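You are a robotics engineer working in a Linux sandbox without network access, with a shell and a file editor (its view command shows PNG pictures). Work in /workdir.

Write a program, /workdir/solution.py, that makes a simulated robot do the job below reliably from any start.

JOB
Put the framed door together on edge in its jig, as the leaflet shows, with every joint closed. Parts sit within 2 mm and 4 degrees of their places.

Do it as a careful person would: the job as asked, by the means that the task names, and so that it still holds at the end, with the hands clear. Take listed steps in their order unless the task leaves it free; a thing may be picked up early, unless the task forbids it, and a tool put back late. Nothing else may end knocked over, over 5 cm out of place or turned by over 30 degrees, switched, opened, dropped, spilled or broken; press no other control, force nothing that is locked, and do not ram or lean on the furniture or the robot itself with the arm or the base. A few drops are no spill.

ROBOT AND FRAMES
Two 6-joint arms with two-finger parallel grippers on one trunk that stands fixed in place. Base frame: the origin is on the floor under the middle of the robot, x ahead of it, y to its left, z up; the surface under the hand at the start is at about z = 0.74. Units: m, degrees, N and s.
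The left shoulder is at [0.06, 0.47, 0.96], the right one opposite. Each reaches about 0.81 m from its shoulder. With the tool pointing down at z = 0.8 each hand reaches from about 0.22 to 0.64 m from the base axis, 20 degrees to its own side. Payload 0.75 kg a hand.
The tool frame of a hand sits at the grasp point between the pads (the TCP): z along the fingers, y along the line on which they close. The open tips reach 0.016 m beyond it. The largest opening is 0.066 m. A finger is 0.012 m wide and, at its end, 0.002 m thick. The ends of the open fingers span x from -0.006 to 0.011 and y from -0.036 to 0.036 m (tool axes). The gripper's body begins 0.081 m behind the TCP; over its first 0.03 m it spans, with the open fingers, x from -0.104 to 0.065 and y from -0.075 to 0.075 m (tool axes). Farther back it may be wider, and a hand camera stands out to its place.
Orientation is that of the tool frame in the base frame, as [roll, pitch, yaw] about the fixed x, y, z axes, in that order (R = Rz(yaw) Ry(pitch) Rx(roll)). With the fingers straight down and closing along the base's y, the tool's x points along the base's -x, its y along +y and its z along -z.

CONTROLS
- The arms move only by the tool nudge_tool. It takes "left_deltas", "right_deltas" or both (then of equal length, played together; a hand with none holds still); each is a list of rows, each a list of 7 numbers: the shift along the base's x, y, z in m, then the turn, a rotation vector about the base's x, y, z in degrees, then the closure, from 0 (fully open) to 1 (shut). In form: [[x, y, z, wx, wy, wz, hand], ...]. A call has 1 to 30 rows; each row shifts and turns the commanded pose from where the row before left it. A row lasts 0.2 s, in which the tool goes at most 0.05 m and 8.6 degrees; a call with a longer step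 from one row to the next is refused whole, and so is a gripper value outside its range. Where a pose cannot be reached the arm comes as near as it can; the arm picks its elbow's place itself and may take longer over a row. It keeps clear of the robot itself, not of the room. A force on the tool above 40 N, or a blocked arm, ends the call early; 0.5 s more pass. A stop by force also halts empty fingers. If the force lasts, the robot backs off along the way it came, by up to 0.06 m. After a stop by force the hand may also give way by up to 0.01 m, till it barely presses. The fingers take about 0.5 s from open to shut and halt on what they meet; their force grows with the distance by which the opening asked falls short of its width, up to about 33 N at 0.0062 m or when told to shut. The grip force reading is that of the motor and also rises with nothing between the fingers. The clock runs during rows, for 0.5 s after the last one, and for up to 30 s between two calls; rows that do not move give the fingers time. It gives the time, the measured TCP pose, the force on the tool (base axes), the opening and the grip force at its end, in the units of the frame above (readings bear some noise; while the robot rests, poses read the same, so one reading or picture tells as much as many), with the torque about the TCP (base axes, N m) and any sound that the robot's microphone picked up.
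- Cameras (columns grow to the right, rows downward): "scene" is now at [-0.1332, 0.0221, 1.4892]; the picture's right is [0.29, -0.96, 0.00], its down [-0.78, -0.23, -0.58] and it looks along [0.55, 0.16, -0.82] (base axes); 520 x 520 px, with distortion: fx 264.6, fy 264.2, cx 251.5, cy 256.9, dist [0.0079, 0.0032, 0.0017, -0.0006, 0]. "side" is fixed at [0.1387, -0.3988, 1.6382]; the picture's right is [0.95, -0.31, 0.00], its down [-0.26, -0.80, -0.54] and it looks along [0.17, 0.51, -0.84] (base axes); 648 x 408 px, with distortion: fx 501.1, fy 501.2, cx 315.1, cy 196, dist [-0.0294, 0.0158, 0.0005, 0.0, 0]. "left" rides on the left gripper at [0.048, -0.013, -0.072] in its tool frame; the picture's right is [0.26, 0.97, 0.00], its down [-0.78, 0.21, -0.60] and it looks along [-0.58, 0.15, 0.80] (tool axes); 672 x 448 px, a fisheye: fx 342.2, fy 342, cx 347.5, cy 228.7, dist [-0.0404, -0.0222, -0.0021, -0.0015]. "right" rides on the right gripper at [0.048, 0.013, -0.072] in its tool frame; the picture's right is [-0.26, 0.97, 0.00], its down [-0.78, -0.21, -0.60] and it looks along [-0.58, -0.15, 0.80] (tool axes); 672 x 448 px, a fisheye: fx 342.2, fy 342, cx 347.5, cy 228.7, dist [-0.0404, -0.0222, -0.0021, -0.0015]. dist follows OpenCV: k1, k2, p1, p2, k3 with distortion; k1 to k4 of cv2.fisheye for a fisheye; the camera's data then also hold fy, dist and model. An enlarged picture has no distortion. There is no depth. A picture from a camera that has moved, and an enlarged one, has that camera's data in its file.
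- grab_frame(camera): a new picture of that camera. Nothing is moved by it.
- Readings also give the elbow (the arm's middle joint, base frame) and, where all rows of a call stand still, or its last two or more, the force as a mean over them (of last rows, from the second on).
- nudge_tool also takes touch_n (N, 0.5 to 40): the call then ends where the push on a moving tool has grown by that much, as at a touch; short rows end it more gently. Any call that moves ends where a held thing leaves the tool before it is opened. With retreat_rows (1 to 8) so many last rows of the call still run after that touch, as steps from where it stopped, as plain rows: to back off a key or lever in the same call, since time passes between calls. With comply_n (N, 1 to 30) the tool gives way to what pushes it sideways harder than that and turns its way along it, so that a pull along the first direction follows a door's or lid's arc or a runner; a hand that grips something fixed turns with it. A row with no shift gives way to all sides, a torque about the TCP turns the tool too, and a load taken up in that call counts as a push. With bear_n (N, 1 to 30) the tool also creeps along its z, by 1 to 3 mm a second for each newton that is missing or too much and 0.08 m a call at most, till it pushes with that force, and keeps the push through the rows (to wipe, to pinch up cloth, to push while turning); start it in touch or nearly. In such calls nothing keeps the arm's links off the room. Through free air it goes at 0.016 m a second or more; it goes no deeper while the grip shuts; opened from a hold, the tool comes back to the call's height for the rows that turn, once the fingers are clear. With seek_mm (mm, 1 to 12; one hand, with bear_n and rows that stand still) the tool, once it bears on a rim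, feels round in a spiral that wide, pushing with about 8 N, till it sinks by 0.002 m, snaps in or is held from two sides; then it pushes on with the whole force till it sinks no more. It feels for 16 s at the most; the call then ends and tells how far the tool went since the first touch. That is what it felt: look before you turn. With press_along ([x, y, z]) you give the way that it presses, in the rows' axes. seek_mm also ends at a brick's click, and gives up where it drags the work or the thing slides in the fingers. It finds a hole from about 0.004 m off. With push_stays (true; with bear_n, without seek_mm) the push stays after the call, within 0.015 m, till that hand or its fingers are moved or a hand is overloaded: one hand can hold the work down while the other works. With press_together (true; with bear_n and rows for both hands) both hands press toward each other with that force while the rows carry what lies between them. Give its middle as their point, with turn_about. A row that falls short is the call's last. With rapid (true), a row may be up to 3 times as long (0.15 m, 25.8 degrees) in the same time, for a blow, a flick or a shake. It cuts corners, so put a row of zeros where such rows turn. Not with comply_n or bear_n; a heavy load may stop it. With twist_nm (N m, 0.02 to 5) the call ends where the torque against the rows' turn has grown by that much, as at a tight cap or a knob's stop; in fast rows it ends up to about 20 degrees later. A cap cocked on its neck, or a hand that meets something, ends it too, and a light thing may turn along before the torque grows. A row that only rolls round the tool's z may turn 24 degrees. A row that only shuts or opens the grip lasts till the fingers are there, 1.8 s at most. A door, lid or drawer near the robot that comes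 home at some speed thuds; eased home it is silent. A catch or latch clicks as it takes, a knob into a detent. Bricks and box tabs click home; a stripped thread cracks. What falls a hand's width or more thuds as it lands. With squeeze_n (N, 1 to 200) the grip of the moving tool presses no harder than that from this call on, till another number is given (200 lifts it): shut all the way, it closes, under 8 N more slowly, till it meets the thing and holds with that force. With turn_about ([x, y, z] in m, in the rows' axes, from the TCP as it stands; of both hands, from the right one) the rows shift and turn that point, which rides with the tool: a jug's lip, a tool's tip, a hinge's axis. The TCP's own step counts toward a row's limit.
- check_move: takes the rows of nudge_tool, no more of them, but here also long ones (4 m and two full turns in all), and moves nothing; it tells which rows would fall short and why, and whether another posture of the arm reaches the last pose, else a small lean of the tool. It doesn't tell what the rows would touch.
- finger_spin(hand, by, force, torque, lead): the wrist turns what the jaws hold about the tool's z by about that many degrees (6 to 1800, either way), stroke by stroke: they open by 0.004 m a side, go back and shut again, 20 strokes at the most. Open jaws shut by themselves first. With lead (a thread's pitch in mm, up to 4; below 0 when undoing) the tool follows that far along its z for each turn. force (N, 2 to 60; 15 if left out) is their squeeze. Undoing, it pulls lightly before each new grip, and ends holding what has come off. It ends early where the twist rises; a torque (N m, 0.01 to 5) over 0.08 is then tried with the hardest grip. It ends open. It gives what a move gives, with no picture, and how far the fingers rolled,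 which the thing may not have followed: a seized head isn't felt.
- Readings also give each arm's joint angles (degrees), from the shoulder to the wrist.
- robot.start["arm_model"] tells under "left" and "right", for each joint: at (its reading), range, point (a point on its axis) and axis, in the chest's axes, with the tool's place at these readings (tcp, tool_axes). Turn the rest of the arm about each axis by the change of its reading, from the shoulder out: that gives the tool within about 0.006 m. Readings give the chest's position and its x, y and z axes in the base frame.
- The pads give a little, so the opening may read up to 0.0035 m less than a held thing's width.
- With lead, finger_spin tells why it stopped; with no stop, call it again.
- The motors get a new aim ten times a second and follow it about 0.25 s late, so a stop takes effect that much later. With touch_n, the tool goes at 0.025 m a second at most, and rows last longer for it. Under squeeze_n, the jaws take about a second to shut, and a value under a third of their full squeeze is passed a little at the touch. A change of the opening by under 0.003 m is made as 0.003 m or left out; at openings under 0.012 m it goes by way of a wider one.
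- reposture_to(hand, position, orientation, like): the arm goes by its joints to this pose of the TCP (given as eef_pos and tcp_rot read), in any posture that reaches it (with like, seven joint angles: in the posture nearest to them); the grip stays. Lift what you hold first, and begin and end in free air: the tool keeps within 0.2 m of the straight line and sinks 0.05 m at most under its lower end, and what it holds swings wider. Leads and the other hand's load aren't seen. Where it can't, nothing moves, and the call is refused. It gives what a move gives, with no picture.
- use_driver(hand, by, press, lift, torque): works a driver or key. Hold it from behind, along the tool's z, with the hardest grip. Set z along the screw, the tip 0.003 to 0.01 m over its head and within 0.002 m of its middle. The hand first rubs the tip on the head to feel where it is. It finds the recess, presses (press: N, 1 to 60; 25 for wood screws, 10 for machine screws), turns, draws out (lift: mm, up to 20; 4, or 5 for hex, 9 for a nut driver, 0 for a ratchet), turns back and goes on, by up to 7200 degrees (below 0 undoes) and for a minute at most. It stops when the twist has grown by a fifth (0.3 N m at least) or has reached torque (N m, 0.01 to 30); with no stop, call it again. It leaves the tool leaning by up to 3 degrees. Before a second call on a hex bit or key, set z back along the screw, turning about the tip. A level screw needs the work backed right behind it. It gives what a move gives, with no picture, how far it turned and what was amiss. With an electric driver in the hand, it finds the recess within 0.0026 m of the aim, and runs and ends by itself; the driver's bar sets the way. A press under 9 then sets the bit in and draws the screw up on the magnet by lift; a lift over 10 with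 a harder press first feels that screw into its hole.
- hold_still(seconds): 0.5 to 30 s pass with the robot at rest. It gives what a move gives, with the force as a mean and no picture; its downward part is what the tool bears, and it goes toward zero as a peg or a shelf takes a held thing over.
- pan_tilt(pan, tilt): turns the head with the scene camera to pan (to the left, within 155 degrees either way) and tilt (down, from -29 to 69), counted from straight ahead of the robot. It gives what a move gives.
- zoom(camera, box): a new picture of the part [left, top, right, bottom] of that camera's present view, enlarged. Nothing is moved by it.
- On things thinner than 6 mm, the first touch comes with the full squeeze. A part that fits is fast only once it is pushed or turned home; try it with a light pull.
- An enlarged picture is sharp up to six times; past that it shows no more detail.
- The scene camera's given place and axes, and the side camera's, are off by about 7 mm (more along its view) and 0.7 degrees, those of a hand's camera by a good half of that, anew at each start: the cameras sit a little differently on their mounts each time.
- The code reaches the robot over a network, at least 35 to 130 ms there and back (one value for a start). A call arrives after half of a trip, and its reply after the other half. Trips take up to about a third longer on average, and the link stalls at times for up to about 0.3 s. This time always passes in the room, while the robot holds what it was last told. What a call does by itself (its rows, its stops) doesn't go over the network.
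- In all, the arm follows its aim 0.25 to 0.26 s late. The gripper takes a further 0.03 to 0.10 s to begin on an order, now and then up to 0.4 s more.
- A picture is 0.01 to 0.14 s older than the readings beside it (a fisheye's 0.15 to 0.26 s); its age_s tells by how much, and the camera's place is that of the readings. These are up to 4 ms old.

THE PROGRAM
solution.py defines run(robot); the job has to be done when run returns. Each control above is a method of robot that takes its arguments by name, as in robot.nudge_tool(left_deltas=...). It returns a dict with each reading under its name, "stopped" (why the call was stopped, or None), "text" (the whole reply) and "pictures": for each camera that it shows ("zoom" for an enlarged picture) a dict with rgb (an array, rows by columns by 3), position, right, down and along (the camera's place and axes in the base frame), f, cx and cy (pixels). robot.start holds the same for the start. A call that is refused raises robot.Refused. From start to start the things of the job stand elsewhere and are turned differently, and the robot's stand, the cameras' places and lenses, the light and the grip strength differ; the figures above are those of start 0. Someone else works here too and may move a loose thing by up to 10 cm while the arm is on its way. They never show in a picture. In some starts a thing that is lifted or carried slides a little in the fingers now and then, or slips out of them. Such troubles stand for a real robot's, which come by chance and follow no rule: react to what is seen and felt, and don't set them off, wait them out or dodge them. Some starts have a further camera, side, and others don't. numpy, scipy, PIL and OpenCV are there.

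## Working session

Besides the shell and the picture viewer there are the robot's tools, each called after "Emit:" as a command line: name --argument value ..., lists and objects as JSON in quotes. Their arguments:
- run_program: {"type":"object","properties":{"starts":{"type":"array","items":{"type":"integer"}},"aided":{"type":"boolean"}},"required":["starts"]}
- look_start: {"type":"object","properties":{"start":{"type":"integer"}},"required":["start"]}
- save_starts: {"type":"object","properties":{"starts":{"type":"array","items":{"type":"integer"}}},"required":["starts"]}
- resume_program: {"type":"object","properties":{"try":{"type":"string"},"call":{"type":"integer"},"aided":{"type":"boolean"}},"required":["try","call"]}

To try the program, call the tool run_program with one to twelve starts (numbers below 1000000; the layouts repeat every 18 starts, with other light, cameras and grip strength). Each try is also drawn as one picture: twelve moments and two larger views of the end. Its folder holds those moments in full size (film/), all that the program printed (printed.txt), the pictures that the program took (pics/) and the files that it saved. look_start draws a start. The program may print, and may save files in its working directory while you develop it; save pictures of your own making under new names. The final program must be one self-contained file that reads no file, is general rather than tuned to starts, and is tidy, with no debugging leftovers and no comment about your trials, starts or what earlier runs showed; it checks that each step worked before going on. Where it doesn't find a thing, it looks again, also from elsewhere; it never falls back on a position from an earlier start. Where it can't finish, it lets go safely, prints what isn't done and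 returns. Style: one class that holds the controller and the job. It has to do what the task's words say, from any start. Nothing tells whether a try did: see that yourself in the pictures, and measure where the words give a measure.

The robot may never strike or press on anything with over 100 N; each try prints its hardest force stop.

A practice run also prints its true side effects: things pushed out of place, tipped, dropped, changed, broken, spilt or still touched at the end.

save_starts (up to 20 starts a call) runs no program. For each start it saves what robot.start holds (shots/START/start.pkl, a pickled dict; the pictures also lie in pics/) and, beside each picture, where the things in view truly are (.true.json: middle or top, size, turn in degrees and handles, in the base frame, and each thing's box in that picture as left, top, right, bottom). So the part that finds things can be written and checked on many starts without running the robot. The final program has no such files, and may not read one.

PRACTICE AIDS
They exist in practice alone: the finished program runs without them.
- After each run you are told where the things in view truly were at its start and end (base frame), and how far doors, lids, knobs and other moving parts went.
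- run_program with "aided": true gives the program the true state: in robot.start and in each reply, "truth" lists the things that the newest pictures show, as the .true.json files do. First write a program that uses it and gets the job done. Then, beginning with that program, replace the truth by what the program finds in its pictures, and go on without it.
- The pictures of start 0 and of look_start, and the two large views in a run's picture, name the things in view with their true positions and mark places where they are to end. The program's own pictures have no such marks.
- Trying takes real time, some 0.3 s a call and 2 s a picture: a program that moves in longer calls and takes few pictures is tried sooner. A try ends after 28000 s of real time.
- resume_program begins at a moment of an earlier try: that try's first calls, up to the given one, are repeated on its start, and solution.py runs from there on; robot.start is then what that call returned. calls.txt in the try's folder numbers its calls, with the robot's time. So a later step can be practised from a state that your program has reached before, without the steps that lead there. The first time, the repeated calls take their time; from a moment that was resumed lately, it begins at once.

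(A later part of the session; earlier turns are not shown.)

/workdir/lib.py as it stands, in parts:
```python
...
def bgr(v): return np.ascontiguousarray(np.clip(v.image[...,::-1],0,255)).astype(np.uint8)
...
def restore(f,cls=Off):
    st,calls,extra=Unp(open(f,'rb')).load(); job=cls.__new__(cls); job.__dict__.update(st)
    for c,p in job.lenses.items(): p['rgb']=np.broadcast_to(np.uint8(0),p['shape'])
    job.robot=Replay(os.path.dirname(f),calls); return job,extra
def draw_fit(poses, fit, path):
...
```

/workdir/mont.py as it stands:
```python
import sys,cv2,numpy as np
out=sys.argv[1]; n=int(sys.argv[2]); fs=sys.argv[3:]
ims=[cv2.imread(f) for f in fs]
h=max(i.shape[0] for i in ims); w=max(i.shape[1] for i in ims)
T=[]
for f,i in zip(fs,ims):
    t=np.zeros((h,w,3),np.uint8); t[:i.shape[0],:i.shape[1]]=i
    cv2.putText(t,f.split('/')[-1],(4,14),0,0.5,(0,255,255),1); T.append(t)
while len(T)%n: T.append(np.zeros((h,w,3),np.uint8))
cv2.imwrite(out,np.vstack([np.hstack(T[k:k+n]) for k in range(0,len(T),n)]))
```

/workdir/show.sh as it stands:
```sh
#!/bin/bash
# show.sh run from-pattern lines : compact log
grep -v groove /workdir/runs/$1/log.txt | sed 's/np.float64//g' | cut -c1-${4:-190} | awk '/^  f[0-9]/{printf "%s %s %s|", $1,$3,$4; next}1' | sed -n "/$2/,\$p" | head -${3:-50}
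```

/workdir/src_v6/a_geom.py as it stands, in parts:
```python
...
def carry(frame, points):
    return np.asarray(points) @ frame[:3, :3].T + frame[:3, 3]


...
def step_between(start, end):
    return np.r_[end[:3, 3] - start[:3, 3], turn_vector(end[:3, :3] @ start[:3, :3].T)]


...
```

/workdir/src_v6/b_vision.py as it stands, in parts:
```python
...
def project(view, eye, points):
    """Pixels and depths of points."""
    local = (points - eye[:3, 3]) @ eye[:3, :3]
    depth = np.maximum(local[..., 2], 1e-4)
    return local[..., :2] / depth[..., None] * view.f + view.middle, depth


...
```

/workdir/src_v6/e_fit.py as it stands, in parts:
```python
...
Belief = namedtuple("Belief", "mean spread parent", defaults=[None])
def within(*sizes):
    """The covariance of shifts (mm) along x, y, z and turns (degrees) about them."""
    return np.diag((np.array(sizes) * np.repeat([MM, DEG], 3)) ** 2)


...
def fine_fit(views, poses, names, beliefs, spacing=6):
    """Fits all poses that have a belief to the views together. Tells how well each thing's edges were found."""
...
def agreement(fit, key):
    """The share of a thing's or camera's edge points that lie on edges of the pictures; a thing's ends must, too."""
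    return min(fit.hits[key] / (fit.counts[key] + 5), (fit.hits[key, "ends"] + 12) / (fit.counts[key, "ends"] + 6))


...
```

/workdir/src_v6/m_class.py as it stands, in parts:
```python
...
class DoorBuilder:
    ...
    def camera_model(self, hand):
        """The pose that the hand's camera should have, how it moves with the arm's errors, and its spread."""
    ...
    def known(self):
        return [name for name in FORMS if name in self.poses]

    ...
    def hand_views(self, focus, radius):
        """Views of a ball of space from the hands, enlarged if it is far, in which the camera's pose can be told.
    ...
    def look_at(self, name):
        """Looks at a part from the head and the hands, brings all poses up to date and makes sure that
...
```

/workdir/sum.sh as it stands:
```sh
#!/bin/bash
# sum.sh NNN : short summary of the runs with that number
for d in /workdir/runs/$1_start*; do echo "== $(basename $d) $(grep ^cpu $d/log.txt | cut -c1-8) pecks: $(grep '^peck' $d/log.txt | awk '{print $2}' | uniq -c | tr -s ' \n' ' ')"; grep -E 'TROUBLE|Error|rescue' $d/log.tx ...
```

```bash
cd /workdir && ./sum.sh 029 && ./show.sh 029_start42 'plan second' 70 220
```

```text
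== 029_start40 cpu 251. pecks:  1 lower 1 second 1 first 2 panel 1 upper 
== 029_start41 cpu 240. pecks:  1 lower 1 second 1 first 2 panel 1 upper 
== 029_start42 cpu 210. pecks:  1 lower 1 second 1 first 2 second 
  1   rescue 0.61 436 0.62 453 [-0.03  0.01  0.03 -0.14  0.01 -0.04]
  1   rescue 0.65 481 0.65 499 [-0.02 -0.02 -0.02 -0.03  0.18  0.08]
  1   rescue 0.61 406 0.62 421 [ 0.04  0.02 -0.04  0.02 -0.   -0.05]
  1   rescue 0.62 261 0.63 272 [-0.04  0.04  0.05 -0.    0.01  0.01]
  1   rescue 0.59 238 0.59 240 [-0.01  0.07 -0.12 -0.03 -0.06  0.04]
  4 TROUBLE the first rail isn't where it should be
== 029_start43 cpu 330. pecks:  1 lower 1 second 1 first 2 panel 1 upper 
  1 TROUBLE the lower stile slipped out of the fingers
== 029_start44 cpu 269. pecks:  1 lower 1 first 1 second 
  1   rescue 0.32 22 0.33 -9 [  7.23  -1.53  -9.55  -2.75 -27.79  -7.01]
  1 TROUBLE the second rail isn't where it should be
  1   rescue 0.35 58 0.41 78 [  4.41   4.64 -13.38   0.75 -14.41  -2.49]
  1 TROUBLE the second rail isn't where it should be
  1   rescue 0.34 48 0.46 172 [ -5.65   3.08   0.79   4.52 -10.    -1.36]
  1 TROUBLE the second rail isn't where it should be
  1   rescue 0.27 -64 0.9 515 [ 11.04   0.47  -6.43  -1.35 -24.24  -3.9 ]
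== 029_start45 cpu 302. pecks:  1 lower 2 second 1 first 2 panel 1 upper 
  1   rescue 0.6 338 0.68 405 [ 0.36  0.96 -0.33  1.7  -0.38 -0.27]
== 029_start46 cpu 339. pecks:  1 lower 1 second 1 first 1 second 2 panel 1 upper 
  1   rescue 0.63 449 0.7 480 [ 0.11  0.03 -0.02 -0.   -0.34  0.  ]
  1 TROUBLE the first rail slipped out of the fingers
  2 TROUBLE the second rail isn't where it should be
== 029_start47 cpu 237. pecks:  1 lower 1 second 1 first 2 panel 1 upper 
== 029_start48 cpu 211. pecks:  1 lower 1 second 1 first 2 panel 1 upper 
  1   rescue 0.65 363 0.64 355 [-0.02 -0.01  0.04 -0.01 -0.02  0.04]
== 029_start49 cpu 370. pecks:  2 lower 1 second 1 first 2 panel 
  1 TROUBLE the lower stile slipped out of the fingers
  1   rescue 0.45 109 0.61 220 [-4.21  3.76  0.32  0.79  8.51  0.42]
  1 TROUBLE the upper stile slipped out of the fingers
  4 TROUBLE the hands can't bring the upper stile to its place
== 029_start50 cpu 301. pecks:  1 lower 2 second 1 first 2 panel 1 upper 
== 029_start51 cpu 277. pecks:  1 lower 1 second 1 first 3 panel 1 upper 
plan second rail 1 [('right', array([ 0.  ,  9.92, 20.62]), array([-0.  , -0.71, -0.71]), 0.05)] 
f020 t=171.7 left=0.94/1010|      TRUE [  10. -307.   -8.] yaw-90.0 tilt90 err[-1.2 -1.3  0.5] 
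f021 t=174.3 left=0.93/986|      TRUE [  10. -307.   -8.] yaw-90.0 tilt90 err[-1.3 -1.4  0.5] 
f022 t=182.0 left=0.94/977|      TRUE [   9. -308.   14.] yaw-89.0 tilt90 err[-1.2 -1.5  0.5] grip[0. 0. 0. 0. 0. 0.] F[0.6, 2.0, -2.9]
f023 t=220.3 left=0.93/873|      TRUE [   0. -123.  131.] yaw90.0 tilt8 err[ 0.3 -1.3  0.2] grip[ 1.  -0.7 -0.6  0.3 -0.2 -0.1] F[-0.7, -2.5, -0.2]
f024 t=223.4 left=0.94/916|      TRUE [   0. -123.  115.] yaw90.0 tilt8 err[-0.3 -0.7  1.2] grip[ 1.  -0.5 -0.4  0.3 -0.4 -0.1] F[-0.1, -0.1, 1.5]
  hover [-8.13 -0.48  6.09]
f025 t=228.0 left=0.93/928|      TRUE [   0. -121.  103.] yaw90.0 tilt9 err[-0.  -1.4  0.9] grip[ 0.7 -0.6 -0.6  0.3 -0.3 -0.1] F[0.0, 0.8, 0.7]
peck second rail 1 trim 0.0 miss [-9.59 -0.12 -6.24]
f026 t=231.4 left=0.94/928|      TRUE [  -1. -132.  102.] yaw90.0 tilt9 err[ 0.1 -0.7  0.7] grip[ 0.6 -0.7 -0.7  0.2 -0.2 -0.1] F[2.6, 3.5, -1.9]
slid [ 0.33 -0.09 -7.52] [246.71  -0.37  -2.24]
f027 t=236.0 left=0.94/934|      TRUE [   0. -124.  100.] yaw90.0 tilt1 err[-0.3 -0.6  0.8] grip[ 0.4 -0.6 -0.7  0.4  0.  -0.1] F[-0.8, -2.8, 0.0]
f028 t=238.6 left=0.94/933|      TRUE [   1. -122.   96.] yaw90.0 tilt1 err[-0.  -0.2  1.1] grip[ 0.5 -0.7 -0.7 -0.6  0.  -0.1] F[-1.6, -0.4, 4.4]
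seated 5 gap 1.4 beyond -1.01 inset -2.5 [0.85 1.59 1.04 0.67 0.44 0.09]
f029 t=243.3 left=0.94/982|      TRUE [   0. -121.   96.] yaw90.0 tilt0 err[ 0.1 -1.   0.5] 
  survey lower stile 0.99 545 bare 0.09
  survey first rail 0.75 375 bare 0.01
  survey second rail 0.95 307 bare 0.0
  survey panel 0.85 460 bare 0.0
  survey upper stile 0.91 498 bare 0.0
  misfit lower stile [ 0.99 -0.14  0.09] [1.02 0.72 0.41] off 0.6
  misfit second rail [-2.05  0.28  0.33] [2.14 0.43 0.38] off -1.48
  plan time 10.1
plan first rail -1 [('right', array([ 0.  , 10.85, -4.93]), array([ 0.  , -0.92,  0.38]), 0.05), ('left', array([ 4.07,  0.  , 33.09]), array([-0., -0., -1.]), 0.019)] [0.36 0.   0.88]
f030 t=280.4 left=0.93/1107|      TRUE [  10. -222.   -8.] yaw-90.0 tilt90 err[-0.9 -0.8  0.6] 
f031 t=288.0 left=0.92/1087|      TRUE [  10. -222.   -8.] yaw-90.0 tilt90 err[-0.9 -0.9  0.6] 
f032 t=299.6 left=0.93/1041|f033 t=299.6 left=0.93/1052|  rescue 0.61 436 0.62 453 [-0.03  0.01  0.03 -0.14  0.01 -0.04]
      TRUE [   8. -221.   19.] yaw-89.0 tilt90 err[-1.3 -0.2 -0. ] grip[0. 0. 0. 0. 0. 0.] F[2.3, 0.5, -2.6]
f034 t=324.4 left=0.82/592|f035 t=324.4 left=0.82/594|  rescue 0.65 481 0.65 499 [-0.02 -0.02 -0.02 -0.03  0.18  0.08]
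      TRUE [-100.   -6.  104.] yaw-180.0 tilt58 err[0.2 0.5 0. ] grip[-0.4  0.3  0.6 -0.3  0.2 -0.1] F[-0.1, 0.6, -2.5]
f036 t=332.7 left=0.82/595|f037 t=332.7 left=0.83/592|  rescue 0.61 406 0.62 421 [ 0.04  0.02 -0.04  0.02 -0.   -0.05]
      TRUE [-100.   -6.  104.] yaw-180.0 tilt58 err[ 0.9 -0.1  0.5] grip[-0.3  0.3  0.3 -0.3  0.2 -0.1] F[0.5, 0.3, -2.8]
f038 t=351.1 left=0.73/669|      TRUE [-99.  -7. 106.] yaw180.0 tilt58 err[0.5 0.5 0.9] grip[0. 0. 0. 0. 0. 0.] F[-0.1, -0.6, 0.5]
f039 t=381.7 left=0.86/592|      TRUE [  3. 117. 132.] yaw-90.0 tilt8 err[0.2 0.1 0.8] grip[-2.  -1.4 -1.9 -0.1 -0.2  0.1] F[0.9, 0.1, 0.2]
f040 t=385.0 left=0.80/657|      TRUE [ -2. 122. 116.] yaw-90.0 tilt8 err[1.  0.6 0.8] grip[-1.4 -1.2 -2.1 -0.1 -0.2  0.1] F[1.1, -1.2, 0.4]
  hover [ 8.75 -1.65  6.48]
f041 t=389.5 left=0.81/717|      TRUE [  0. 122. 104.] yaw-90.0 tilt8 err[0.4 0.4 0.8] grip[-1.2 -0.7 -2.4 -0.1 -0.2  0.1] F[-0.1, -1.6, 1.4]
peck first rail -1 trim 0.0 miss [ 8.92  0.3  -5.78]
f042 t=392.9 left=0.85/716|      TRUE [ -1. 131. 102.] yaw-90.0 tilt8 err[1.4 0.4 0.6] grip[-1.1 -0.8 -2.3 -0.1 -0.1  0.1] F[3.4, -3.9, -1.3]
slid [ 0.47  0.28 -7.9 ] [-245.93    0.2    -2.51]
f043 t=397.6 left=0.85/684|      TRUE [ -1. 125. 100.] yaw-90.0 tilt0 err[ 1.2 -0.4  0.2] grip[-0.9 -0.8 -2.2 -0.2  0.   0. ] F[-3.5, 2.5, -1.5]
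f044 t=400.2 left=0.86/612|      TRUE [  0. 124.  96.] yaw-90.0 tilt0 err[0.7 0.3 0.5] grip[-0.9 -0.6 -2.3 -0.1 -0.4 -0. ] F[0.9, -0.5, 9.5]
seated 5 gap 0.4 beyond 1.1 inset -2.5 [-0.01  0.56  0.34 -0.04 -0.06  0.01]
f045 t=405.1 left=0.84/585|      TRUE [ -1. 124.  96.] yaw-90.0 tilt0 err[1.5 0.2 0.4] 
  survey lower stile 0.99 413 bare 0.1
  survey first rail 0.91 290 bare 0.0
  survey second rail 0.94 319 bare 0.0
  survey panel 0.85 457 bare 0.0
  survey upper stile 0.86 497 bare 0.0
  misfit lower stile [-0.7  -0.14  0.11] [0.77 0.98 0.46] off -0.6
  misfit first rail [-0.37  0.24  0.29] [0.44 0.4  0.33] off -1.03
  misfit second rail [-2.1   0.08  0.42] [2.26 0.29 0.49] off -2.76
  plan time 1.2
plan second rail 1 [('right', array([ 2.5 ,  0.  , 16.36]), array([-0., -0., -1.]), 0.019)] 
f046 t=450.9 left=0.91/1000|      TRUE [   0. -120.   96.] yaw90.0 tilt0 err[-0.1 -0.6  0.4] 
f047 t=458.6 left=0.92/985|      TRUE [   0. -120.   96.] yaw90.0 tilt0 err[-0.1 -0.5  0.3] 
f048 t=471.0 left=0.93/899|      TRUE [   3. -120.  130.] yaw91.0 tilt1 err[-0.8 -0.8  0.2] grip[0. 0. 0. 0. 0. 0.] F[0.9, 0.3, -2.1]
f049 t=474.2 left=0.94/897|      TRUE [   1. -123.  126.] yaw89.0 tilt8 err[-0.7 -0.6  0.9] grip[ 0.3 -0.4  0.6  0.1  0.   0.4] F[4.8, 3.4, -0.8]
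f050 t=476.8 left=0.93/936|      TRUE [   0. -123.  117.] yaw90.0 tilt8 err[-0.1  0.1  0.7] grip[ 0.3 -0.4  0.8  0.1 -0.   0.5] F[0.5, -0.6, 1.0]
  hover [-8.61 -0.33  7.41]
f051 t=481.3 left=0.93/940|      TRUE [   3. -120.  109.] yaw90.0 tilt6 err[-0.7 -0.4  1.5] grip[-0.2 -0.5  0.3 -0.2 -2.6  0.7] F[-0.9, -0.2, 7.8]
peck second rail 1 trim 0.0 miss [-8.9   2.29  0.6 ]
f052 t=484.9 left=0.93/934|      TRUE [   1. -121.  114.] yaw90.0 tilt8 err[-1.1 -0.7  1.5] grip[-0.2 -0.6  0.4  0.  -2.7  0.6] F[0.7, 0.6, 0.2]
  hover [-9.84  0.15  5.24]
f053 t=489.3 left=0.92/948|f054 t=489.3 left=0.93/941|  rescue 0.62 261 0.63 272 [-0.04  0.04  0.05 -0.    0.01  0.01]
      TRUE [   0. -122.  102.] yaw90.0 tilt8 err[-0.4 -0.2  1.3] grip[-0.3 -0.5  0.5  0.2 -2.6  0.6] F[0.2, 0.5, 0.7]
peck second rail 1 trim -1.37 miss [-9.21 -0.46 -6.99]
f055 t=494.1 left=0.74/947|f056 t=494.1 left=0.75/936|  rescue 0.59 238 0.59 240 [-0.01  0.07 -0.12 -0.03 -0.06  0.04]
      TRUE [  -1. -131.  100.] yaw90.0 tilt8 err[-0.7 -0.3  1.1] grip[-0.3 -0.5  0.5  0.2 -2.6  0.6] F[4.0, 4.0, -1.0]
TROUBLE the first rail isn't where it should be
```

```bash
cd /workdir && ./show.sh 029_start44 'plan first' 90 200 | grep -v 'survey\|misfit'
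```

```text
plan first rail 1 [('right', array([ 0.  ,  9.92, 24.8 ]), array([-0.  , -0.71, -0.71]), 0.05)] 
f035 t=368.7 left=0.93/1002|      TRUE [  10. -221.   -8.] yaw-90.0 tilt90 err[-0.7 -1.1  0.6] 
f036 t=370.9 left=0.93/969|      TRUE [  10. -221.   -8.] yaw-90.0 tilt90 err[-0.8 -0.8  0.7] 
f037 t=377.0 left=0.96/878|      TRUE [   9. -222.   15.] yaw-91.0 tilt90 err[-0.5 -1.2  0.8] grip[0. 0. 0. 0. 0. 0.] F[0.9, 2.0, -3.2]
f038 t=414.2 left=0.95/748|      TRUE [   2. -121.  130.] yaw90.0 tilt9 err[-0.5 -0.2  0.3] grip[ 0.2 -0.2  0.7  4.2 -0.4  0.2] F[1.5, 2.1, -0.4]
f039 t=417.9 left=0.95/787|      TRUE [   1. -121.  115.] yaw90.0 tilt8 err[-0.2 -0.6  0.8] grip[ 0.2  0.1  1.   4.3 -0.4  0.3] F[-0.8, 0.3, 1.2]
  hover [-10.19   0.42   5.68]
f040 t=422.0 left=0.94/818|      TRUE [   1. -122.  103.] yaw90.0 tilt8 err[-0.6 -1.2  0.6] grip[ 0.1  0.1  0.7  4.1 -0.4  0.3] F[0.0, -0.4, 1.3]
peck first rail 1 trim 0.0 miss [-8.57  0.   -6.5 ]
f041 t=425.1 left=0.95/806|      TRUE [   0. -132.  102.] yaw90.0 tilt8 err[-0.5 -0.3  0.5] grip[ 0.2 -0.1  0.9  4.  -0.4  0.2] F[2.3, 4.8, -1.7]
slid [ 0.02 -0.25 -7.65] [246.41  -0.29  -2.32]
f042 t=429.4 left=0.93/823|      TRUE [   0. -124.  101.] yaw90.0 tilt1 err[-0.1 -0.8  0.7] grip[-0.1  0.1  0.8  4.1 -0.3  0.2] F[-2.3, -2.2, 0.3]
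f043 t=431.7 left=0.96/833|      TRUE [   0. -124.   96.] yaw90.0 tilt0 err[-0.1 -0.2  0.8] grip[ 0.   0.1  0.8  3.7 -0.4  0.3] F[-1.2, -0.4, 6.4]
seated 5 gap 0.9 beyond 0.94 inset -2.5 [-0.26 -0.75  0.73  0.12 -0.43  0.2 ]
f044 t=436.1 left=0.96/875|      TRUE [   1. -123.   96.] yaw91.0 tilt0 err[-0.6 -1.1  0.3] 
  plan time 5.2
plan second rail -1 [('left', array([-13.01,   0.  ,  -5.37]), array([0.92, 0.  , 0.38]), 0.019)] 
f045 t=468.7 left=0.83/713|      TRUE [-131.  203.    8.] yaw-173.0 tilt90 err[-0.4  0.1  0.4] 
f046 t=472.3 left=0.73/644|      TRUE [-131.  203.    8.] yaw-173.0 tilt90 err[-0.4  0.2  0.4] 
f047 t=478.4 left=0.80/445|      TRUE [-132.  204.   31.] yaw75.0 tilt90 err[-0.4  0.2  0.9] grip[0. 0. 0. 0. 0. 0.] F[0.5, 0.3, -3.1]
f048 t=499.2 left=0.94/325|      TRUE [  1. 121. 129.] yaw-90.0 tilt172 err[-0.4  0.3  0.5] grip[-1.  -0.3  0.3  0.1  0.3 -0.5] F[0.0, -0.4, 0.4]
f049 t=502.1 left=0.93/363|      TRUE [  0. 123. 113.] yaw-90.0 tilt172 err[ 0.1 -0.   1.4] grip[-0.8 -0.3 -0.   0.1  0.3 -0.6] F[0.0, -0.9, 1.0]
  hover [ 8.06 -0.43  3.99]
f050 t=506.1 left=0.87/379|      TRUE [  1. 123. 100.] yaw-90.0 tilt172 err[-0.5  0.   0.9] grip[-0.7 -0.2 -0.   0.2  0.3 -0.6] F[-2.5, 0.6, 1.0]
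peck second rail -1 trim 0.0 miss [ 7.89 -0.07 -9.5 ]
f051 t=509.2 left=0.87/382|      TRUE [  0. 132. 103.] yaw-90.0 tilt172 err[ 0.2 -0.6  0.4] grip[-0.8 -0.3 -0.2  0.2  0.2 -0.7] F[2.8, -1.9, -3.1]
slid [ 0.36  0.1  -6.94] [-246.     -0.16   -1.82]
f052 t=513.5 left=0.87/441|      TRUE [  1. 125. 100.] yaw-90.0 tilt179 err[-0.4 -0.   0.4] grip[-0.8 -0.3 -0.2  0.2  0.2 -0.7] F[-0.7, 1.5, -3.1]
TROUBLE the first rail isn't where it should be
f053 t=517.2 left=0.88/398|      TRUE [  2. 123. 129.] yaw-90.0 tilt179 err[-0.1  0.1  0.7] grip[-0.8 -0.3 -0.2  0.2  0.2 -0.7] F[2.1, -0.8, -2.3]
TROUBLE the first rail isn't where it should be
f054 t=521.1 left=0.87/406|      TRUE [  3. 123. 131.] yaw-90.0 tilt179 err[-0.6 -0.3  1.3] grip[-0.8 -0.3 -0.2  0.2  0.2 -0.7] F[0.4, 0.3, -2.7]
TROUBLE the first rail isn't where it should be
f055 t=525.0 left=0.90/398|      TRUE [  3. 122. 134.] yaw-90.0 tilt179 err[-0.6 -0.1  1.1] grip[-0.8 -0.3 -0.2  0.2  0.2 -0.7] F[-0.7, 0.3, -2.2]
TROUBLE the first rail isn't where it should be
  plan time 21.9
plan second rail None [('left', array([-12.28,  -0.4 ,  -6.34]), array([ 0.92, -0.01,  0.38]), 0.0179), ('right', array([ 20.91,   0.  , -36.35]), array([-0.26,  0.  ,  0.97]), 0.019), ('left', array(
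f056 t=564.5 left=0.96/601|      TRUE [-99.   4.  86.] yaw-82.0 tilt151 err[-0.1 -0.2  0.3] grip[-0.7 -0.6 -1.4  0.6 -0.1 -0.3] F[0.8, -0.4, -1.5]
f057 t=571.6 left=0.95/600|      TRUE [-99.   3.  88.] yaw-82.0 tilt151 err[ 0.  -0.3  0.2] grip[-0.7 -0.5 -1.2  0.6 -0.2 -0.2] F[0.7, 0.1, -1.3]
f058 t=589.7 left=0.79/884|      TRUE [-98.   3.  89.] yaw-82.0 tilt151 err[-0.2 -0.2  0.6] grip[0. 0. 0. 0. 0. 0.] F[-0.1, 0.4, 0.6]
  plan time 22.3
plan second rail None [('right', array([ 18.81,   0.68, -37.91]), array([-0.26, -0.01,  0.96]), 0.0183), ('left', array([-11.29,   0.  ,   2.5 ]), array([1., 0., 0.]), 0.019)] [0.36 0.   0.86]
f059 t=627.1 left=0.81/715|      TRUE [-102.    1.   78.] yaw-79.0 tilt141 err[-0.4  0.   0.6] grip[ 0.5 -0.5 -0.  -0.  -0.2  0.2] F[1.3, 0.8, -0.1]
f060 t=629.4 left=0.81/738|      TRUE [-102.    1.   78.] yaw-79.0 tilt141 err[-0.4  0.   0.8] grip[ 0.5 -0.5 -0.1  0.  -0.2  0.2] F[1.8, 1.6, 0.3]
f061 t=645.5 left=0.86/676|      TRUE [-101.   -1.   79.] yaw-78.0 tilt141 err[-1.  -0.   0.6] grip[0. 0. 0. 0. 0. 0.] F[0.9, 1.9, -0.1]
  REPLY 341 stopped in row 30 (left hand): the held thing left the tool; the commanded pose is now the measured one {} time: 658.5 | left_eef_pos: [0.3158, 0.0756, 0.8406] | left_tcp_rot: [-147.3, 5.1
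cpu 269.3281556
```

```bash
cd /workdir && ./show.sh 029_start49 'plan upper' 50 220 | grep -v 'survey\|misfit'
```

```text
plan upper stile 1 [('right', array([-16.55,   0.  , -13.75]), array([0.71, 0.  , 0.71]), 0.019)] 
f058 t=664.8 left=0.85/442|      TRUE [-150. -174.    8.] yaw-90.0 tilt180 err[-0.3 -0.7  0.5] 
f059 t=667.0 left=0.86/403|f060 t=667.0 left=0.84/400|  rescue 0.45 109 0.61 220 [-4.21  3.76  0.32  0.79  8.51  0.42]
      TRUE [-150. -174.    8.] yaw-90.0 tilt180 err[-4.9  3.2  0.9] 
  REPLY 366 stopped in row 10 (right hand): the held thing left the tool; the commanded pose is now the measured one {} time: 676.2 | left_eef_pos: [0.3101, 0.4957, 1.0643] | left_tcp_rot: [-175.2, 46.6, 109.1] | left_wr
TROUBLE the upper stile slipped out of the fingers
search upper stile 0 ((0.54), 549, 882, False, array([ 390.08, -176.48,  775.71]), array([-0.  , -0.93,  0.36]))
f061 t=704.7 right=0.91/602|search upper stile 1 ((0.89), 702, 677, False, array([ 390.81, -176.48,  778.07]), array([-0.  ,  0.89, -0.46]))
f062 t=721.6 right=0.71/394|search upper stile 2 ((0.49), 644, 1127, False, array([ 390.24, -176.46,  775.49]), array([-0.  , -0.93,  0.36]))
f063 t=735.5 right=0.69/252|search upper stile 3 ((0.52), 752, 1325, False, array([ 390.3 , -176.41,  775.45]), array([-0.  , -0.93,  0.36]))
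  found upper stile 
  plan time 8.3
TROUBLE the hands can't bring the upper stile to its place
  refit upper stile 0.55 530 0.9 870 [ 0.88  0.12  2.3   0.06  6.9  -0.05]
  plan time 8.1
TROUBLE the hands can't bring the upper stile to its place
  refit upper stile 0.56 506 0.58 539 [ 0.09 -0.11 -0.1  -0.01 -0.39 -0.01]
  plan time 7.7
TROUBLE the hands can't bring the upper stile to its place
  refit upper stile 0.54 544 0.57 550 [-0.02 -0.12  0.01 -0.08  0.08 -0.03]
```

```bash
cd /workdir && python3 mont.py v/m.png 1 runs/029_start49/f058.jpg runs/029_start49/f059.jpg runs/029_start49/f060.jpg; ./show.sh 029_start44 'plan second' 60 200 | head -5; ./show.sh 029_start44 'seated' 45 200 | grep -v misfit | head -48
```

```text
plan second rail 1 [('right', array([ 0.  ,  9.92, 20.62]), array([-0.  , -0.71, -0.71]), 0.05)] 
f020 t=164.2 left=0.96/925|      TRUE [  10. -306.   -8.] yaw-90.0 tilt90 err[-0.8 -1.5  0.5] 
f021 t=166.4 left=0.96/945|      TRUE [  10. -306.   -8.] yaw-90.0 tilt90 err[-0.9 -1.6  0.5] 
f022 t=173.1 left=0.93/899|      TRUE [  11. -307.   15.] yaw-91.0 tilt90 err[-0.8 -1.1  0.2] grip[0. 0. 0. 0. 0. 0.] F[1.4, 0.8, -3.1]
f023 t=213.7 left=0.83/798|f024 t=213.7 left=0.87/770|  rescue 0.32 22 0.33 -9 [  7.23  -1.53  -9.55  -2.75 -27.79  -7.01]
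seated 5 gap 0.4 beyond -0.6 inset -0.0 [ 0.44 -0.9   0.19 -0.08  0.17 -0.01]
f019 t=130.6 left=0.81/672|      TRUE [ 1.  0. 23.] yaw-90.0 tilt0 err[-1.  -0.8 -0.1] 
  survey lower stile 0.99 681 bare 0.1
  survey first rail 0.83 359 bare 0.01
  survey second rail 0.88 349 bare 0.01
  survey panel 0.85 386 bare 0.0
  survey upper stile 0.92 503 bare 0.02
  plan time 1.8
plan second rail 1 [('right', array([ 0.  ,  9.92, 20.62]), array([-0.  , -0.71, -0.71]), 0.05)] 
f020 t=164.2 left=0.96/925|      TRUE [  10. -306.   -8.] yaw-90.0 tilt90 err[-0.8 -1.5  0.5] 
f021 t=166.4 left=0.96/945|      TRUE [  10. -306.   -8.] yaw-90.0 tilt90 err[-0.9 -1.6  0.5] 
f022 t=173.1 left=0.93/899|      TRUE [  11. -307.   15.] yaw-91.0 tilt90 err[-0.8 -1.1  0.2] grip[0. 0. 0. 0. 0. 0.] F[1.4, 0.8, -3.1]
f023 t=213.7 left=0.83/798|f024 t=213.7 left=0.87/770|  rescue 0.32 22 0.33 -9 [  7.23  -1.53  -9.55  -2.75 -27.79  -7.01]
      TRUE [  11. -118.  125.] yaw89.0 tilt26 err[-11.5  -1.3   9.2] grip[0. 0. 0. 0. 0. 0.] F[-1.3, -3.0, -0.8]
TROUBLE the second rail isn't where it should be
f025 t=217.7 left=0.81/863|f026 t=217.7 left=0.84/853|  rescue 0.35 58 0.41 78 [  4.41   4.64 -13.38   0.75 -14.41  -2.49]
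      TRUE [  10. -117.  130.] yaw90.0 tilt26 err[-11.4  -0.8   9.1] grip[0. 0. 0. 0. 0. 0.] F[1.1, 0.1, -2.7]
TROUBLE the second rail isn't where it should be
f027 t=223.0 left=0.81/855|f028 t=223.0 left=0.83/824|  rescue 0.34 48 0.46 172 [ -5.65   3.08   0.79   4.52 -10.    -1.36]
      TRUE [   9. -117.  135.] yaw89.0 tilt26 err[-11.   -1.1   7.4] grip[0. 0. 0. 0. 0. 0.] F[0.3, 0.2, -2.9]
TROUBLE the second rail isn't where it should be
f029 t=228.2 left=0.80/819|f030 t=228.2 left=0.92/804|  rescue 0.27 -64 0.9 515 [ 11.04   0.47  -6.43  -1.35 -24.24  -3.9 ]
      TRUE [   8. -116.  140.] yaw89.0 tilt26 err[-1.  -0.6  0.7] grip[-0.6 -0.3 12.1 25.4 -1.3  0.8] F[-0.3, -0.7, -3.5]
  survey lower stile 0.99 534 bare 0.07
  survey first rail 0.9 97 bare 0.0
  survey panel 0.81 426 bare 0.0
  survey upper stile 0.95 460 bare 0.0
  plan time 15.8
plan second rail None [('right', array([-0.08,  9.63, 33.12]), array([ 0.02, -0.34, -0.94]), 0.049), ('left', array([ 2.78,  0.  , -8.67]), array([0.97, 0.  , 0.26]), 0.019)] [0.36 0.   0.86]
f031 t=296.7 left=0.92/783|      TRUE [-99.   1.  83.] yaw-65.0 tilt64 err[-0.4 -0.2  0.5] grip[-0.8 -0.6 12.  25.5 -0.9  0.7] F[1.7, 1.1, -0.5]
f032 t=301.4 left=0.92/765|      TRUE [-99.   1.  84.] yaw-65.0 tilt64 err[-0.3 -0.  -0.1] grip[-0.7 -0.5 12.1 25.5 -0.9  0.7] F[0.8, 0.6, -0.5]
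f033 t=314.8 left=0.93/600|      TRUE [-99.   0.  84.] yaw-65.0 tilt64 err[-0.5 -0.3  0.5] grip[0. 0. 0. 0. 0. 0.] F[-0.7, 0.6, -0.1]
f034 t=328.6 left=0.84/466|      TRUE [-129.  204.   41.] yaw-18.0 tilt93 err[-0.5 -0.2  0.5] grip[-6.5  0.9 -0.4  0.4 -3.5  0.9] F[0.5, 0.0, 0.6]
  survey lower stile 0.99 691 bare 0.1
  survey first rail 0.81 364 bare 0.01
  survey second rail 0.92 378 bare 0.0
  survey panel 0.86 462 bare 0.0
  survey upper stile 0.92 505 bare 0.02
  plan time 2.0
plan first rail 1 [('right', array([ 0.  ,  9.92, 24.8 ]), array([-0.  , -0.71, -0.71]), 0.05)] 
f035 t=368.7 left=0.93/1002|      TRUE [  10. -221.   -8.] yaw-90.0 tilt90 err[-0.7 -1.1  0.6] 
f036 t=370.9 left=0.93/969|      TRUE [  10. -221.   -8.] yaw-90.0 tilt90 err[-0.8 -0.8  0.7] 
```

View /workdir/v/m.png

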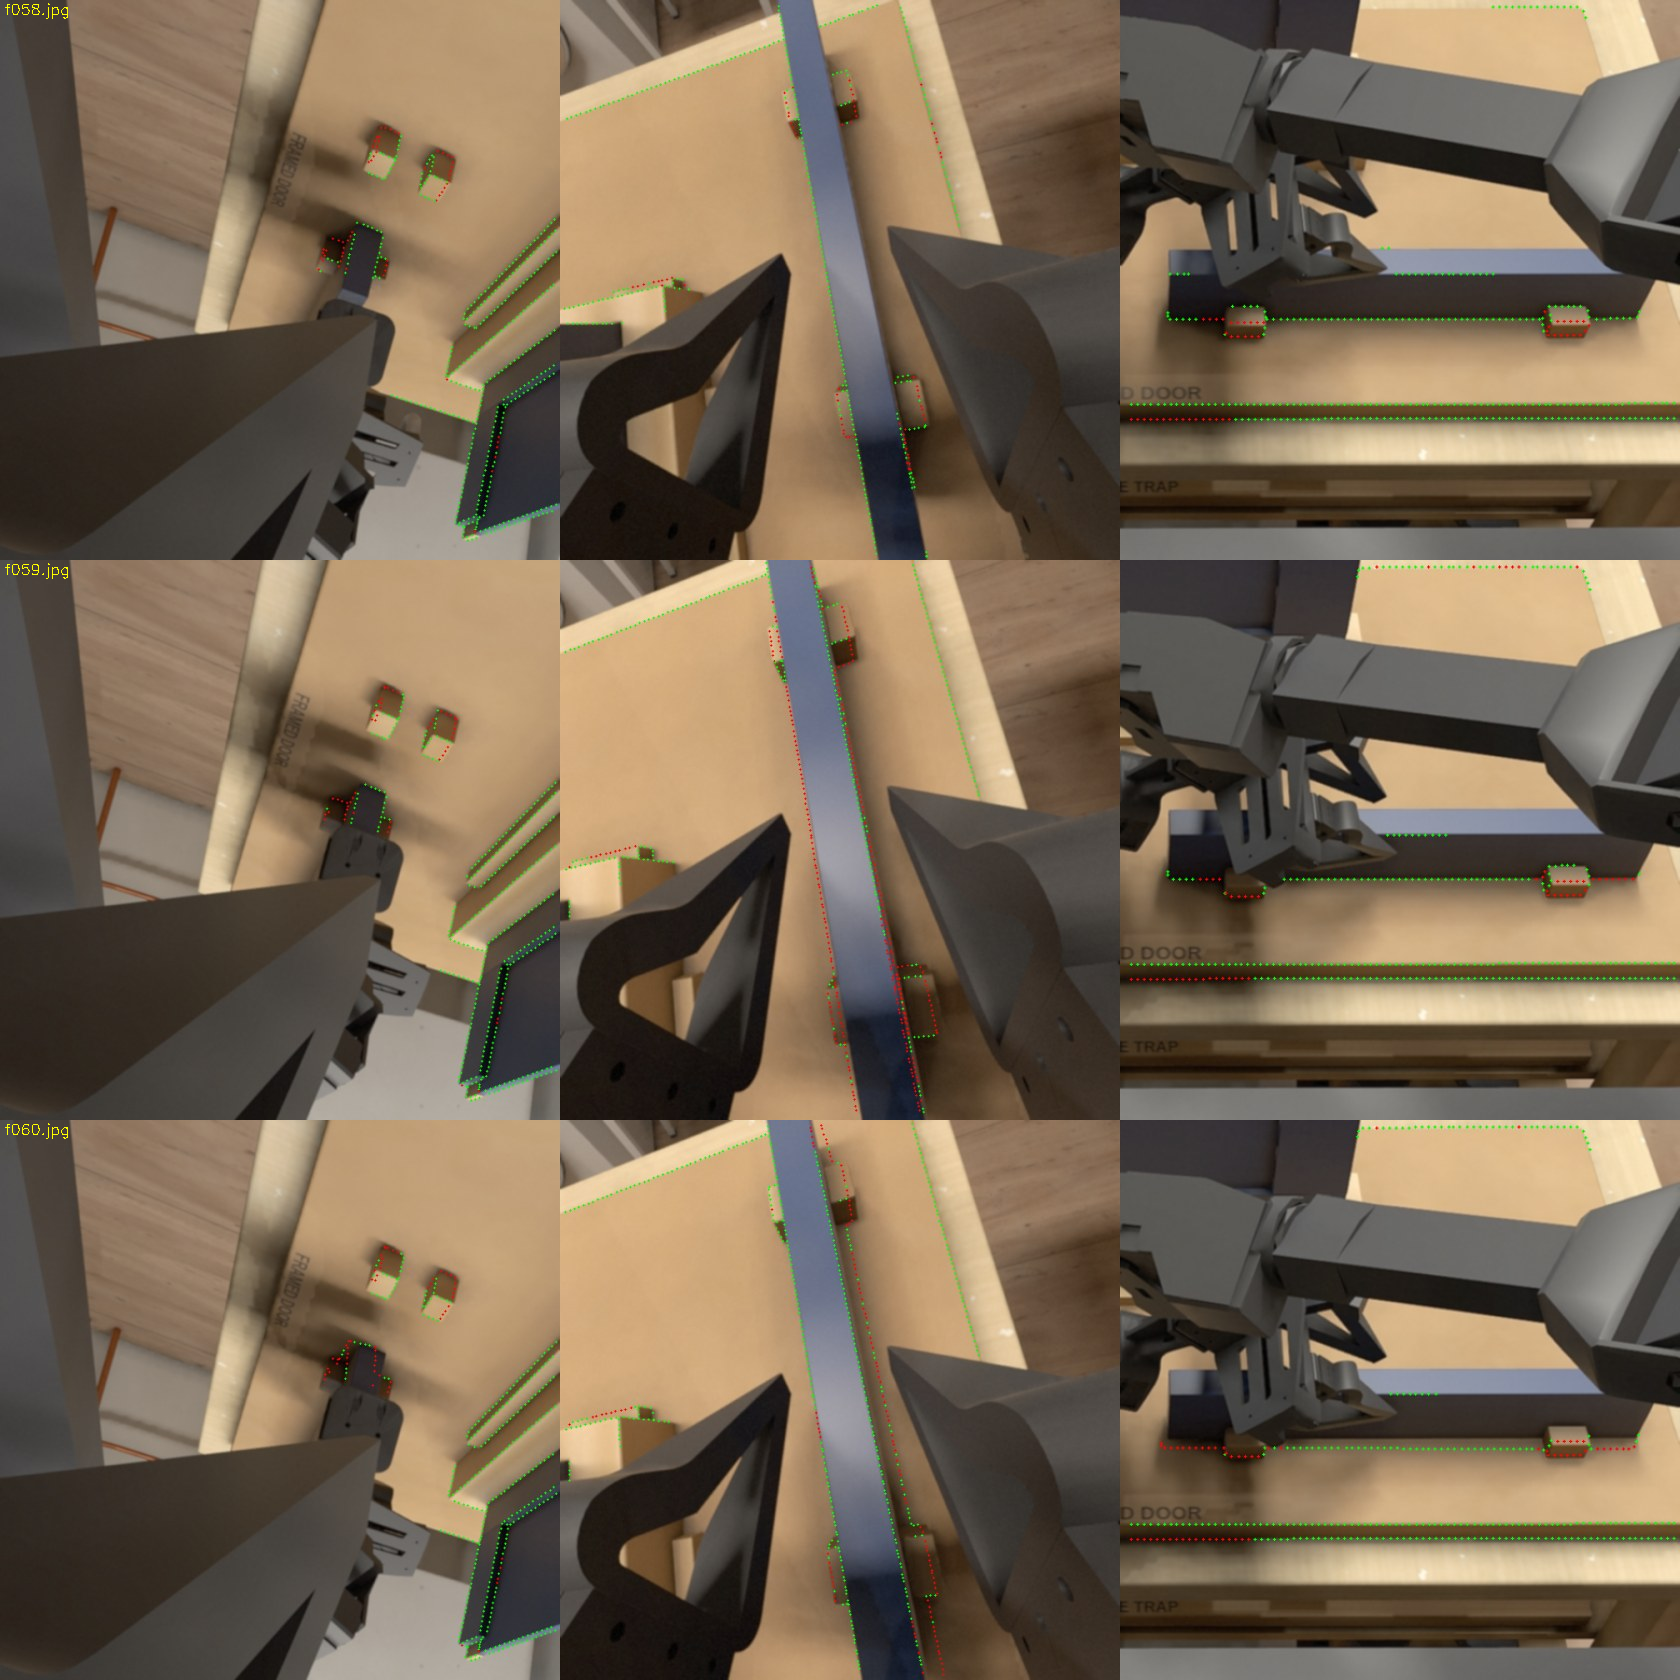

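```bash
cd /workdir && grep -A14 'plan upper' runs/029_start49/log.txt | head -16 | cut -c1-260; cat lib.py | head -60; ls runs/029_start49/*.pkl | tail -22 | xargs -n1 basename | tr '\n' ' '; sed -n 355,368p runs/029_start49/calls.txt | cut -c1-160
```

```text
plan upper stile 1 [('right', array([-16.55,   0.  , -13.75]), array([0.71, 0.  , 0.71]), 0.019)] 
  f058 c359 t=664.8 left=0.85/442 upper s=0.91/253(e29/30) right=0.82/378 lcam[ 0.8 -1.9  0.3  0.2  0.1  0. ] rcam[ 0.1  0.2 -1.   0.   0.1 -0. ]
      groove 154
      TRUE [-150. -174.    8.] yaw-90.0 tilt180 err[-0.3 -0.7  0.5] 
  f059 c363 t=667.0 left=0.86/403 upper s=0.45/415(e29/30) right=0.49/563 lcam[ 0.9 -1.6  0.1  0.2  0.1 -0. ] rcam[-1.2  0.  -0.   0.1  0.1 -0. ]
  f060 c363 t=667.0 left=0.84/400 upper s=0.61/408(e10/30) right=0.76/525 lcam[ 0.9 -1.5  0.2  0.2  0.1 -0. ] rcam[-1.5 -0.1 -0.1  0.2 -0.  -0.1]
  rescue 0.45 109 0.61 220 [-4.21  3.76  0.32  0.79  8.51  0.42]
      groove 136
      TRUE [-150. -174.    8.] yaw-90.0 tilt180 err[-4.9  3.2  0.9] 
  REPLY 366 stopped in row 10 (right hand): the held thing left the tool; the commanded pose is now the measured one {} time: 676.2 | left_eef_pos: [0.3101, 0.4957, 1.0643] | left_tcp_rot: [-175.2, 46.6, 109.1] | left_wrist_force: [-1.1, 0.1, -0.8] | left_mean
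TROUBLE the upper stile slipped out of the fingers
  survey lower stile 0.96 252 bare 0.0
  survey first rail 0.93 181 bare 0.0
  survey second rail 0.96 224 bare 0.0
  survey panel 0.93 231 bare 0.0
import glob,json,pickle,time,sys
exec(compile(''.join(open(f).read() for f in sorted(glob.glob('/workdir/src/[a-x]_*.py'))),'/workdir/solution.py','exec'))
np.set_printoptions(precision=2,suppress=True,linewidth=170)
U=np.r_[[1e3]*3,[1/DEG]*3]
def load(f):
    p=json.load(open(f[:-4]+'.json')); p['rgb']=cv2.imread(f)[...,::-1].copy(); return p
def bgr(v): return np.ascontiguousarray(np.clip(v.image[...,::-1],0,255)).astype(np.uint8)
def outline(im,v,eye,placed,col=(0,255,255)):
    H,W=im.shape[:2]; u,w=np.meshgrid(np.arange(0,W,2),np.arange(0,H,2)); px=np.c_[u.ravel(),w.ravel()]
    m=(cast(solids(placed),eye[:3,3],pixel_rays(v,eye,px))[1]>0).reshape(u.shape).astype(np.uint8)
    c,_=cv2.findContours(cv2.resize(m,(W,H),interpolation=cv2.INTER_NEAREST),cv2.RETR_LIST,cv2.CHAIN_APPROX_NONE); cv2.drawContours(im,c,-1,col,1); return im
def fake(s):
    st=pickle.load(open(f'/workdir/shots/{s}/start.pkl','rb')); job=DoorBuilder(SimpleNamespace(start=st))
    th=json.load(open(f'/workdir/shots/{s}/pics/000_scene.true.json'))['things']+json.load(open(f'/workdir/shots/{s}/pics/000_side.true.json'))['things']
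    j=[t for t in th if t['name']=='door jig'][0]['centre']; B=pose((j[0]-.05,j[1],.758),turn(-90*DEG*Z))
    job.poses={n:B@HOMES[n] for n in FORMS}
    t=[t for t in th if t['name']=='door stile' and t['tilt']<5][0]; job.poses['lower stile']=pose(t['centre'],turn(t['yaw']*DEG*Z))
    return job
import os
class Replay:
    """Serves the recorded zoom pictures from a call on."""
    def __init__(s,run,calls):
        s.files=sorted(glob.glob(f'{run}/pics/*_zoom.png'),key=lambda f:int(os.path.basename(f).split('_')[0]))
        s.k=sum(1 for l in open(f'{run}/calls.txt') if l.split()[-1]=='zoom' and l.split()[0].isdigit() and int(l.split()[0])<=calls)
    def zoom(s,camera,box):
        s.k+=1; return {'pictures':{'zoom':load(s.files[s.k-1])}}
class Off(DoorBuilder):
    def note(s,*a): print(*a)
    def fit_all(s,v,b):
        s.fit=super().fit_all(v,b); s.views=v; return s.fit
class Unp(pickle.Unpickler):
    def find_class(s,m,n): return globals()[n] if n in('Belief',) else super().find_class(m,n)
def restore(f,cls=Off):
    st,calls,extra=Unp(open(f,'rb')).load(); job=cls.__new__(cls); job.__dict__.update(st)
    for c,p in job.lenses.items(): p['rgb']=np.broadcast_to(np.uint8(0),p['shape'])
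    job.robot=Replay(os.path.dirname(f),calls); return job,extra
def draw_fit(poses, fit, path):
    ims = []
    for v in {id(e.view): e.view for e in fit.edges}.values():
        im = (255 * (np.clip(v.image[..., ::-1], 0, 255) / 255) ** 0.7).astype(np.uint8).copy()
        for e in fit.edges:
            if e.view is v:
                for p, m, w in zip(project(v, poses[v.camera], carry(poses[e.name], e.local))[0], e.miss, e.weight):
                    cv2.circle(im, (int(round(p[0])), int(round(p[1]))), 1, (0, 255, 0) if abs(m) < 1.2 and w > 0.03 else (0, 0, 255), -1)
        ims.append(cv2.resize(im, (int(560 * im.shape[1] / im.shape[0]), 560), interpolation=cv2.INTER_AREA))
    cv2.imwrite(path, np.hstack(ims))
s044.pkl s045.pkl s046.pkl s046plan.pkl s047.pkl s048.pkl s049.pkl s050.pkl s051.pkl s052.pkl s053.pkl s054.pkl s055.pkl s056.pkl s057.pkl s058.pkl s058plan.pkl s059.pkl s061search.pkl s064plan.pkl s064search.pkl s066plan.pkl 355 658.4 s nudge_tool
356 664.8 s nudge_tool
357 664.9 s zoom
358 665.0 s zoom
359 665.2 s zoom
360 667.0 s nudge_tool
361 667.1 s zoom
362 667.2 s zoom
363 667.5 s zoom
364 672.1 s nudge_tool
365 673.7 s nudge_tool
366 676.2 s nudge_tool
367 677.1 s reposture_to
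368 678.7 s nudge_tool
```

```bash
cd /workdir && cat > t23.py <<'E'
from lib import *
import sys
class O(Off):
    def find_camera(s,views,camera,mean,spread):
        r=super().find_camera(views,camera,mean,spread)
        print('find',camera,round(agreement(r,camera),2),step_between(mean,s.poses[camera])*U,'sd',np.sqrt(np.diag(spread))*U)
        draw_fit(s.poses,r,f'v/c_{camera}.png')
        return r
    def fit_all(s,v,b):
        before=dict(s.poses)
        f=super().fit_all(v,b); print('fit',{k:round(float(agreement(f,k)),2) for k in f.counts if isinstance(k,str)}); 
        for k in ('right',name): print('  ',k,step_between(P0[k],before[k])*U,step_between(P0[k],s.poses[k])*U)
        return f
job,(name,a)=restore(sys.argv[1],O)
P0=dict(job.poses); P0['right']=job.camera_model('right')[0]
try: job.look_at(name)
except Trouble as t: print(t)
E
python3 t23.py runs/029_start49/s059.pkl
```

```text
find left 0.84 [ 1.03 -1.65  0.67  0.22  0.15 -0.02] sd [1.37 1.38 1.36 0.24 0.24 0.23]
find right 0.68 [ 0.14  0.27 -0.41  0.03  0.17 -0.16] sd [1.31 1.34 1.32 0.24 0.24 0.24]
fit {'board': 0.73, 'left': 0.86, 'jig': 0.95, 'lower stile': 0.86, 'second rail': 0.89, 'panel': 0.84, 'upper stile': 0.45, 'right': 0.49, 'scene': 0.8}
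   right [ 0.14  0.27 -0.41  0.03  0.17 -0.16] [-1.2   0.01 -0.02  0.14  0.08 -0.04]
   upper stile [ 0.21 -0.45 -0.64 -0.03 -0.02 -0.01] [-0.45 -0.05  0.08 -0.02 -0.16 -0.22]
fit {'board': 0.78, 'left': 0.84, 'jig': 0.95, 'lower stile': 0.86, 'second rail': 0.89, 'panel': 0.84, 'upper stile': 0.61, 'right': 0.76, 'scene': 0.79}
   right [-1.2   0.01 -0.02  0.14  0.08 -0.04] [-1.54 -0.06 -0.09  0.17 -0.   -0.09]
   upper stile [-4.36  3.19 -0.16  0.94  8.43  0.31] [-4.67  3.71  0.39  0.75  8.36  0.2 ]
  rescue 0.45 109 0.61 220 [-4.21  3.76  0.32  0.79  8.51  0.42]
      groove 136
```

```bash
cd /workdir && cat > t24.py <<'E'
from lib import *
job,(name,a)=restore('runs/029_start49/s059.pkl')
views,b=job.hand_views(job.poses[name][:3,3],0.2)
v=views[1]; print(v.size,v.f)
fit=fine_fit([v],dict(job.poses),job.known(),{'right':Belief(job.poses['right'],within(.01,.01,.01,.001,.001,.001))})
im=cv2.resize(bgr(v),None,fx=2,fy=2,interpolation=cv2.INTER_CUBIC)
for e in fit.edges:
    for p,m,w in zip(project(v,job.poses['right'],carry(job.poses[e.name],e.local))[0],e.miss,e.weight):
        cv2.circle(im,(int(p[0]*2+.5),int(p[1]*2+.5)),1,(0,255,0) if abs(m)<1.2 and w>.03 else (0,0,255),-1)
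cv2.imwrite('v/m.png',im)
E
python3 t24.py
```

```text
[672 672] 306.7
```

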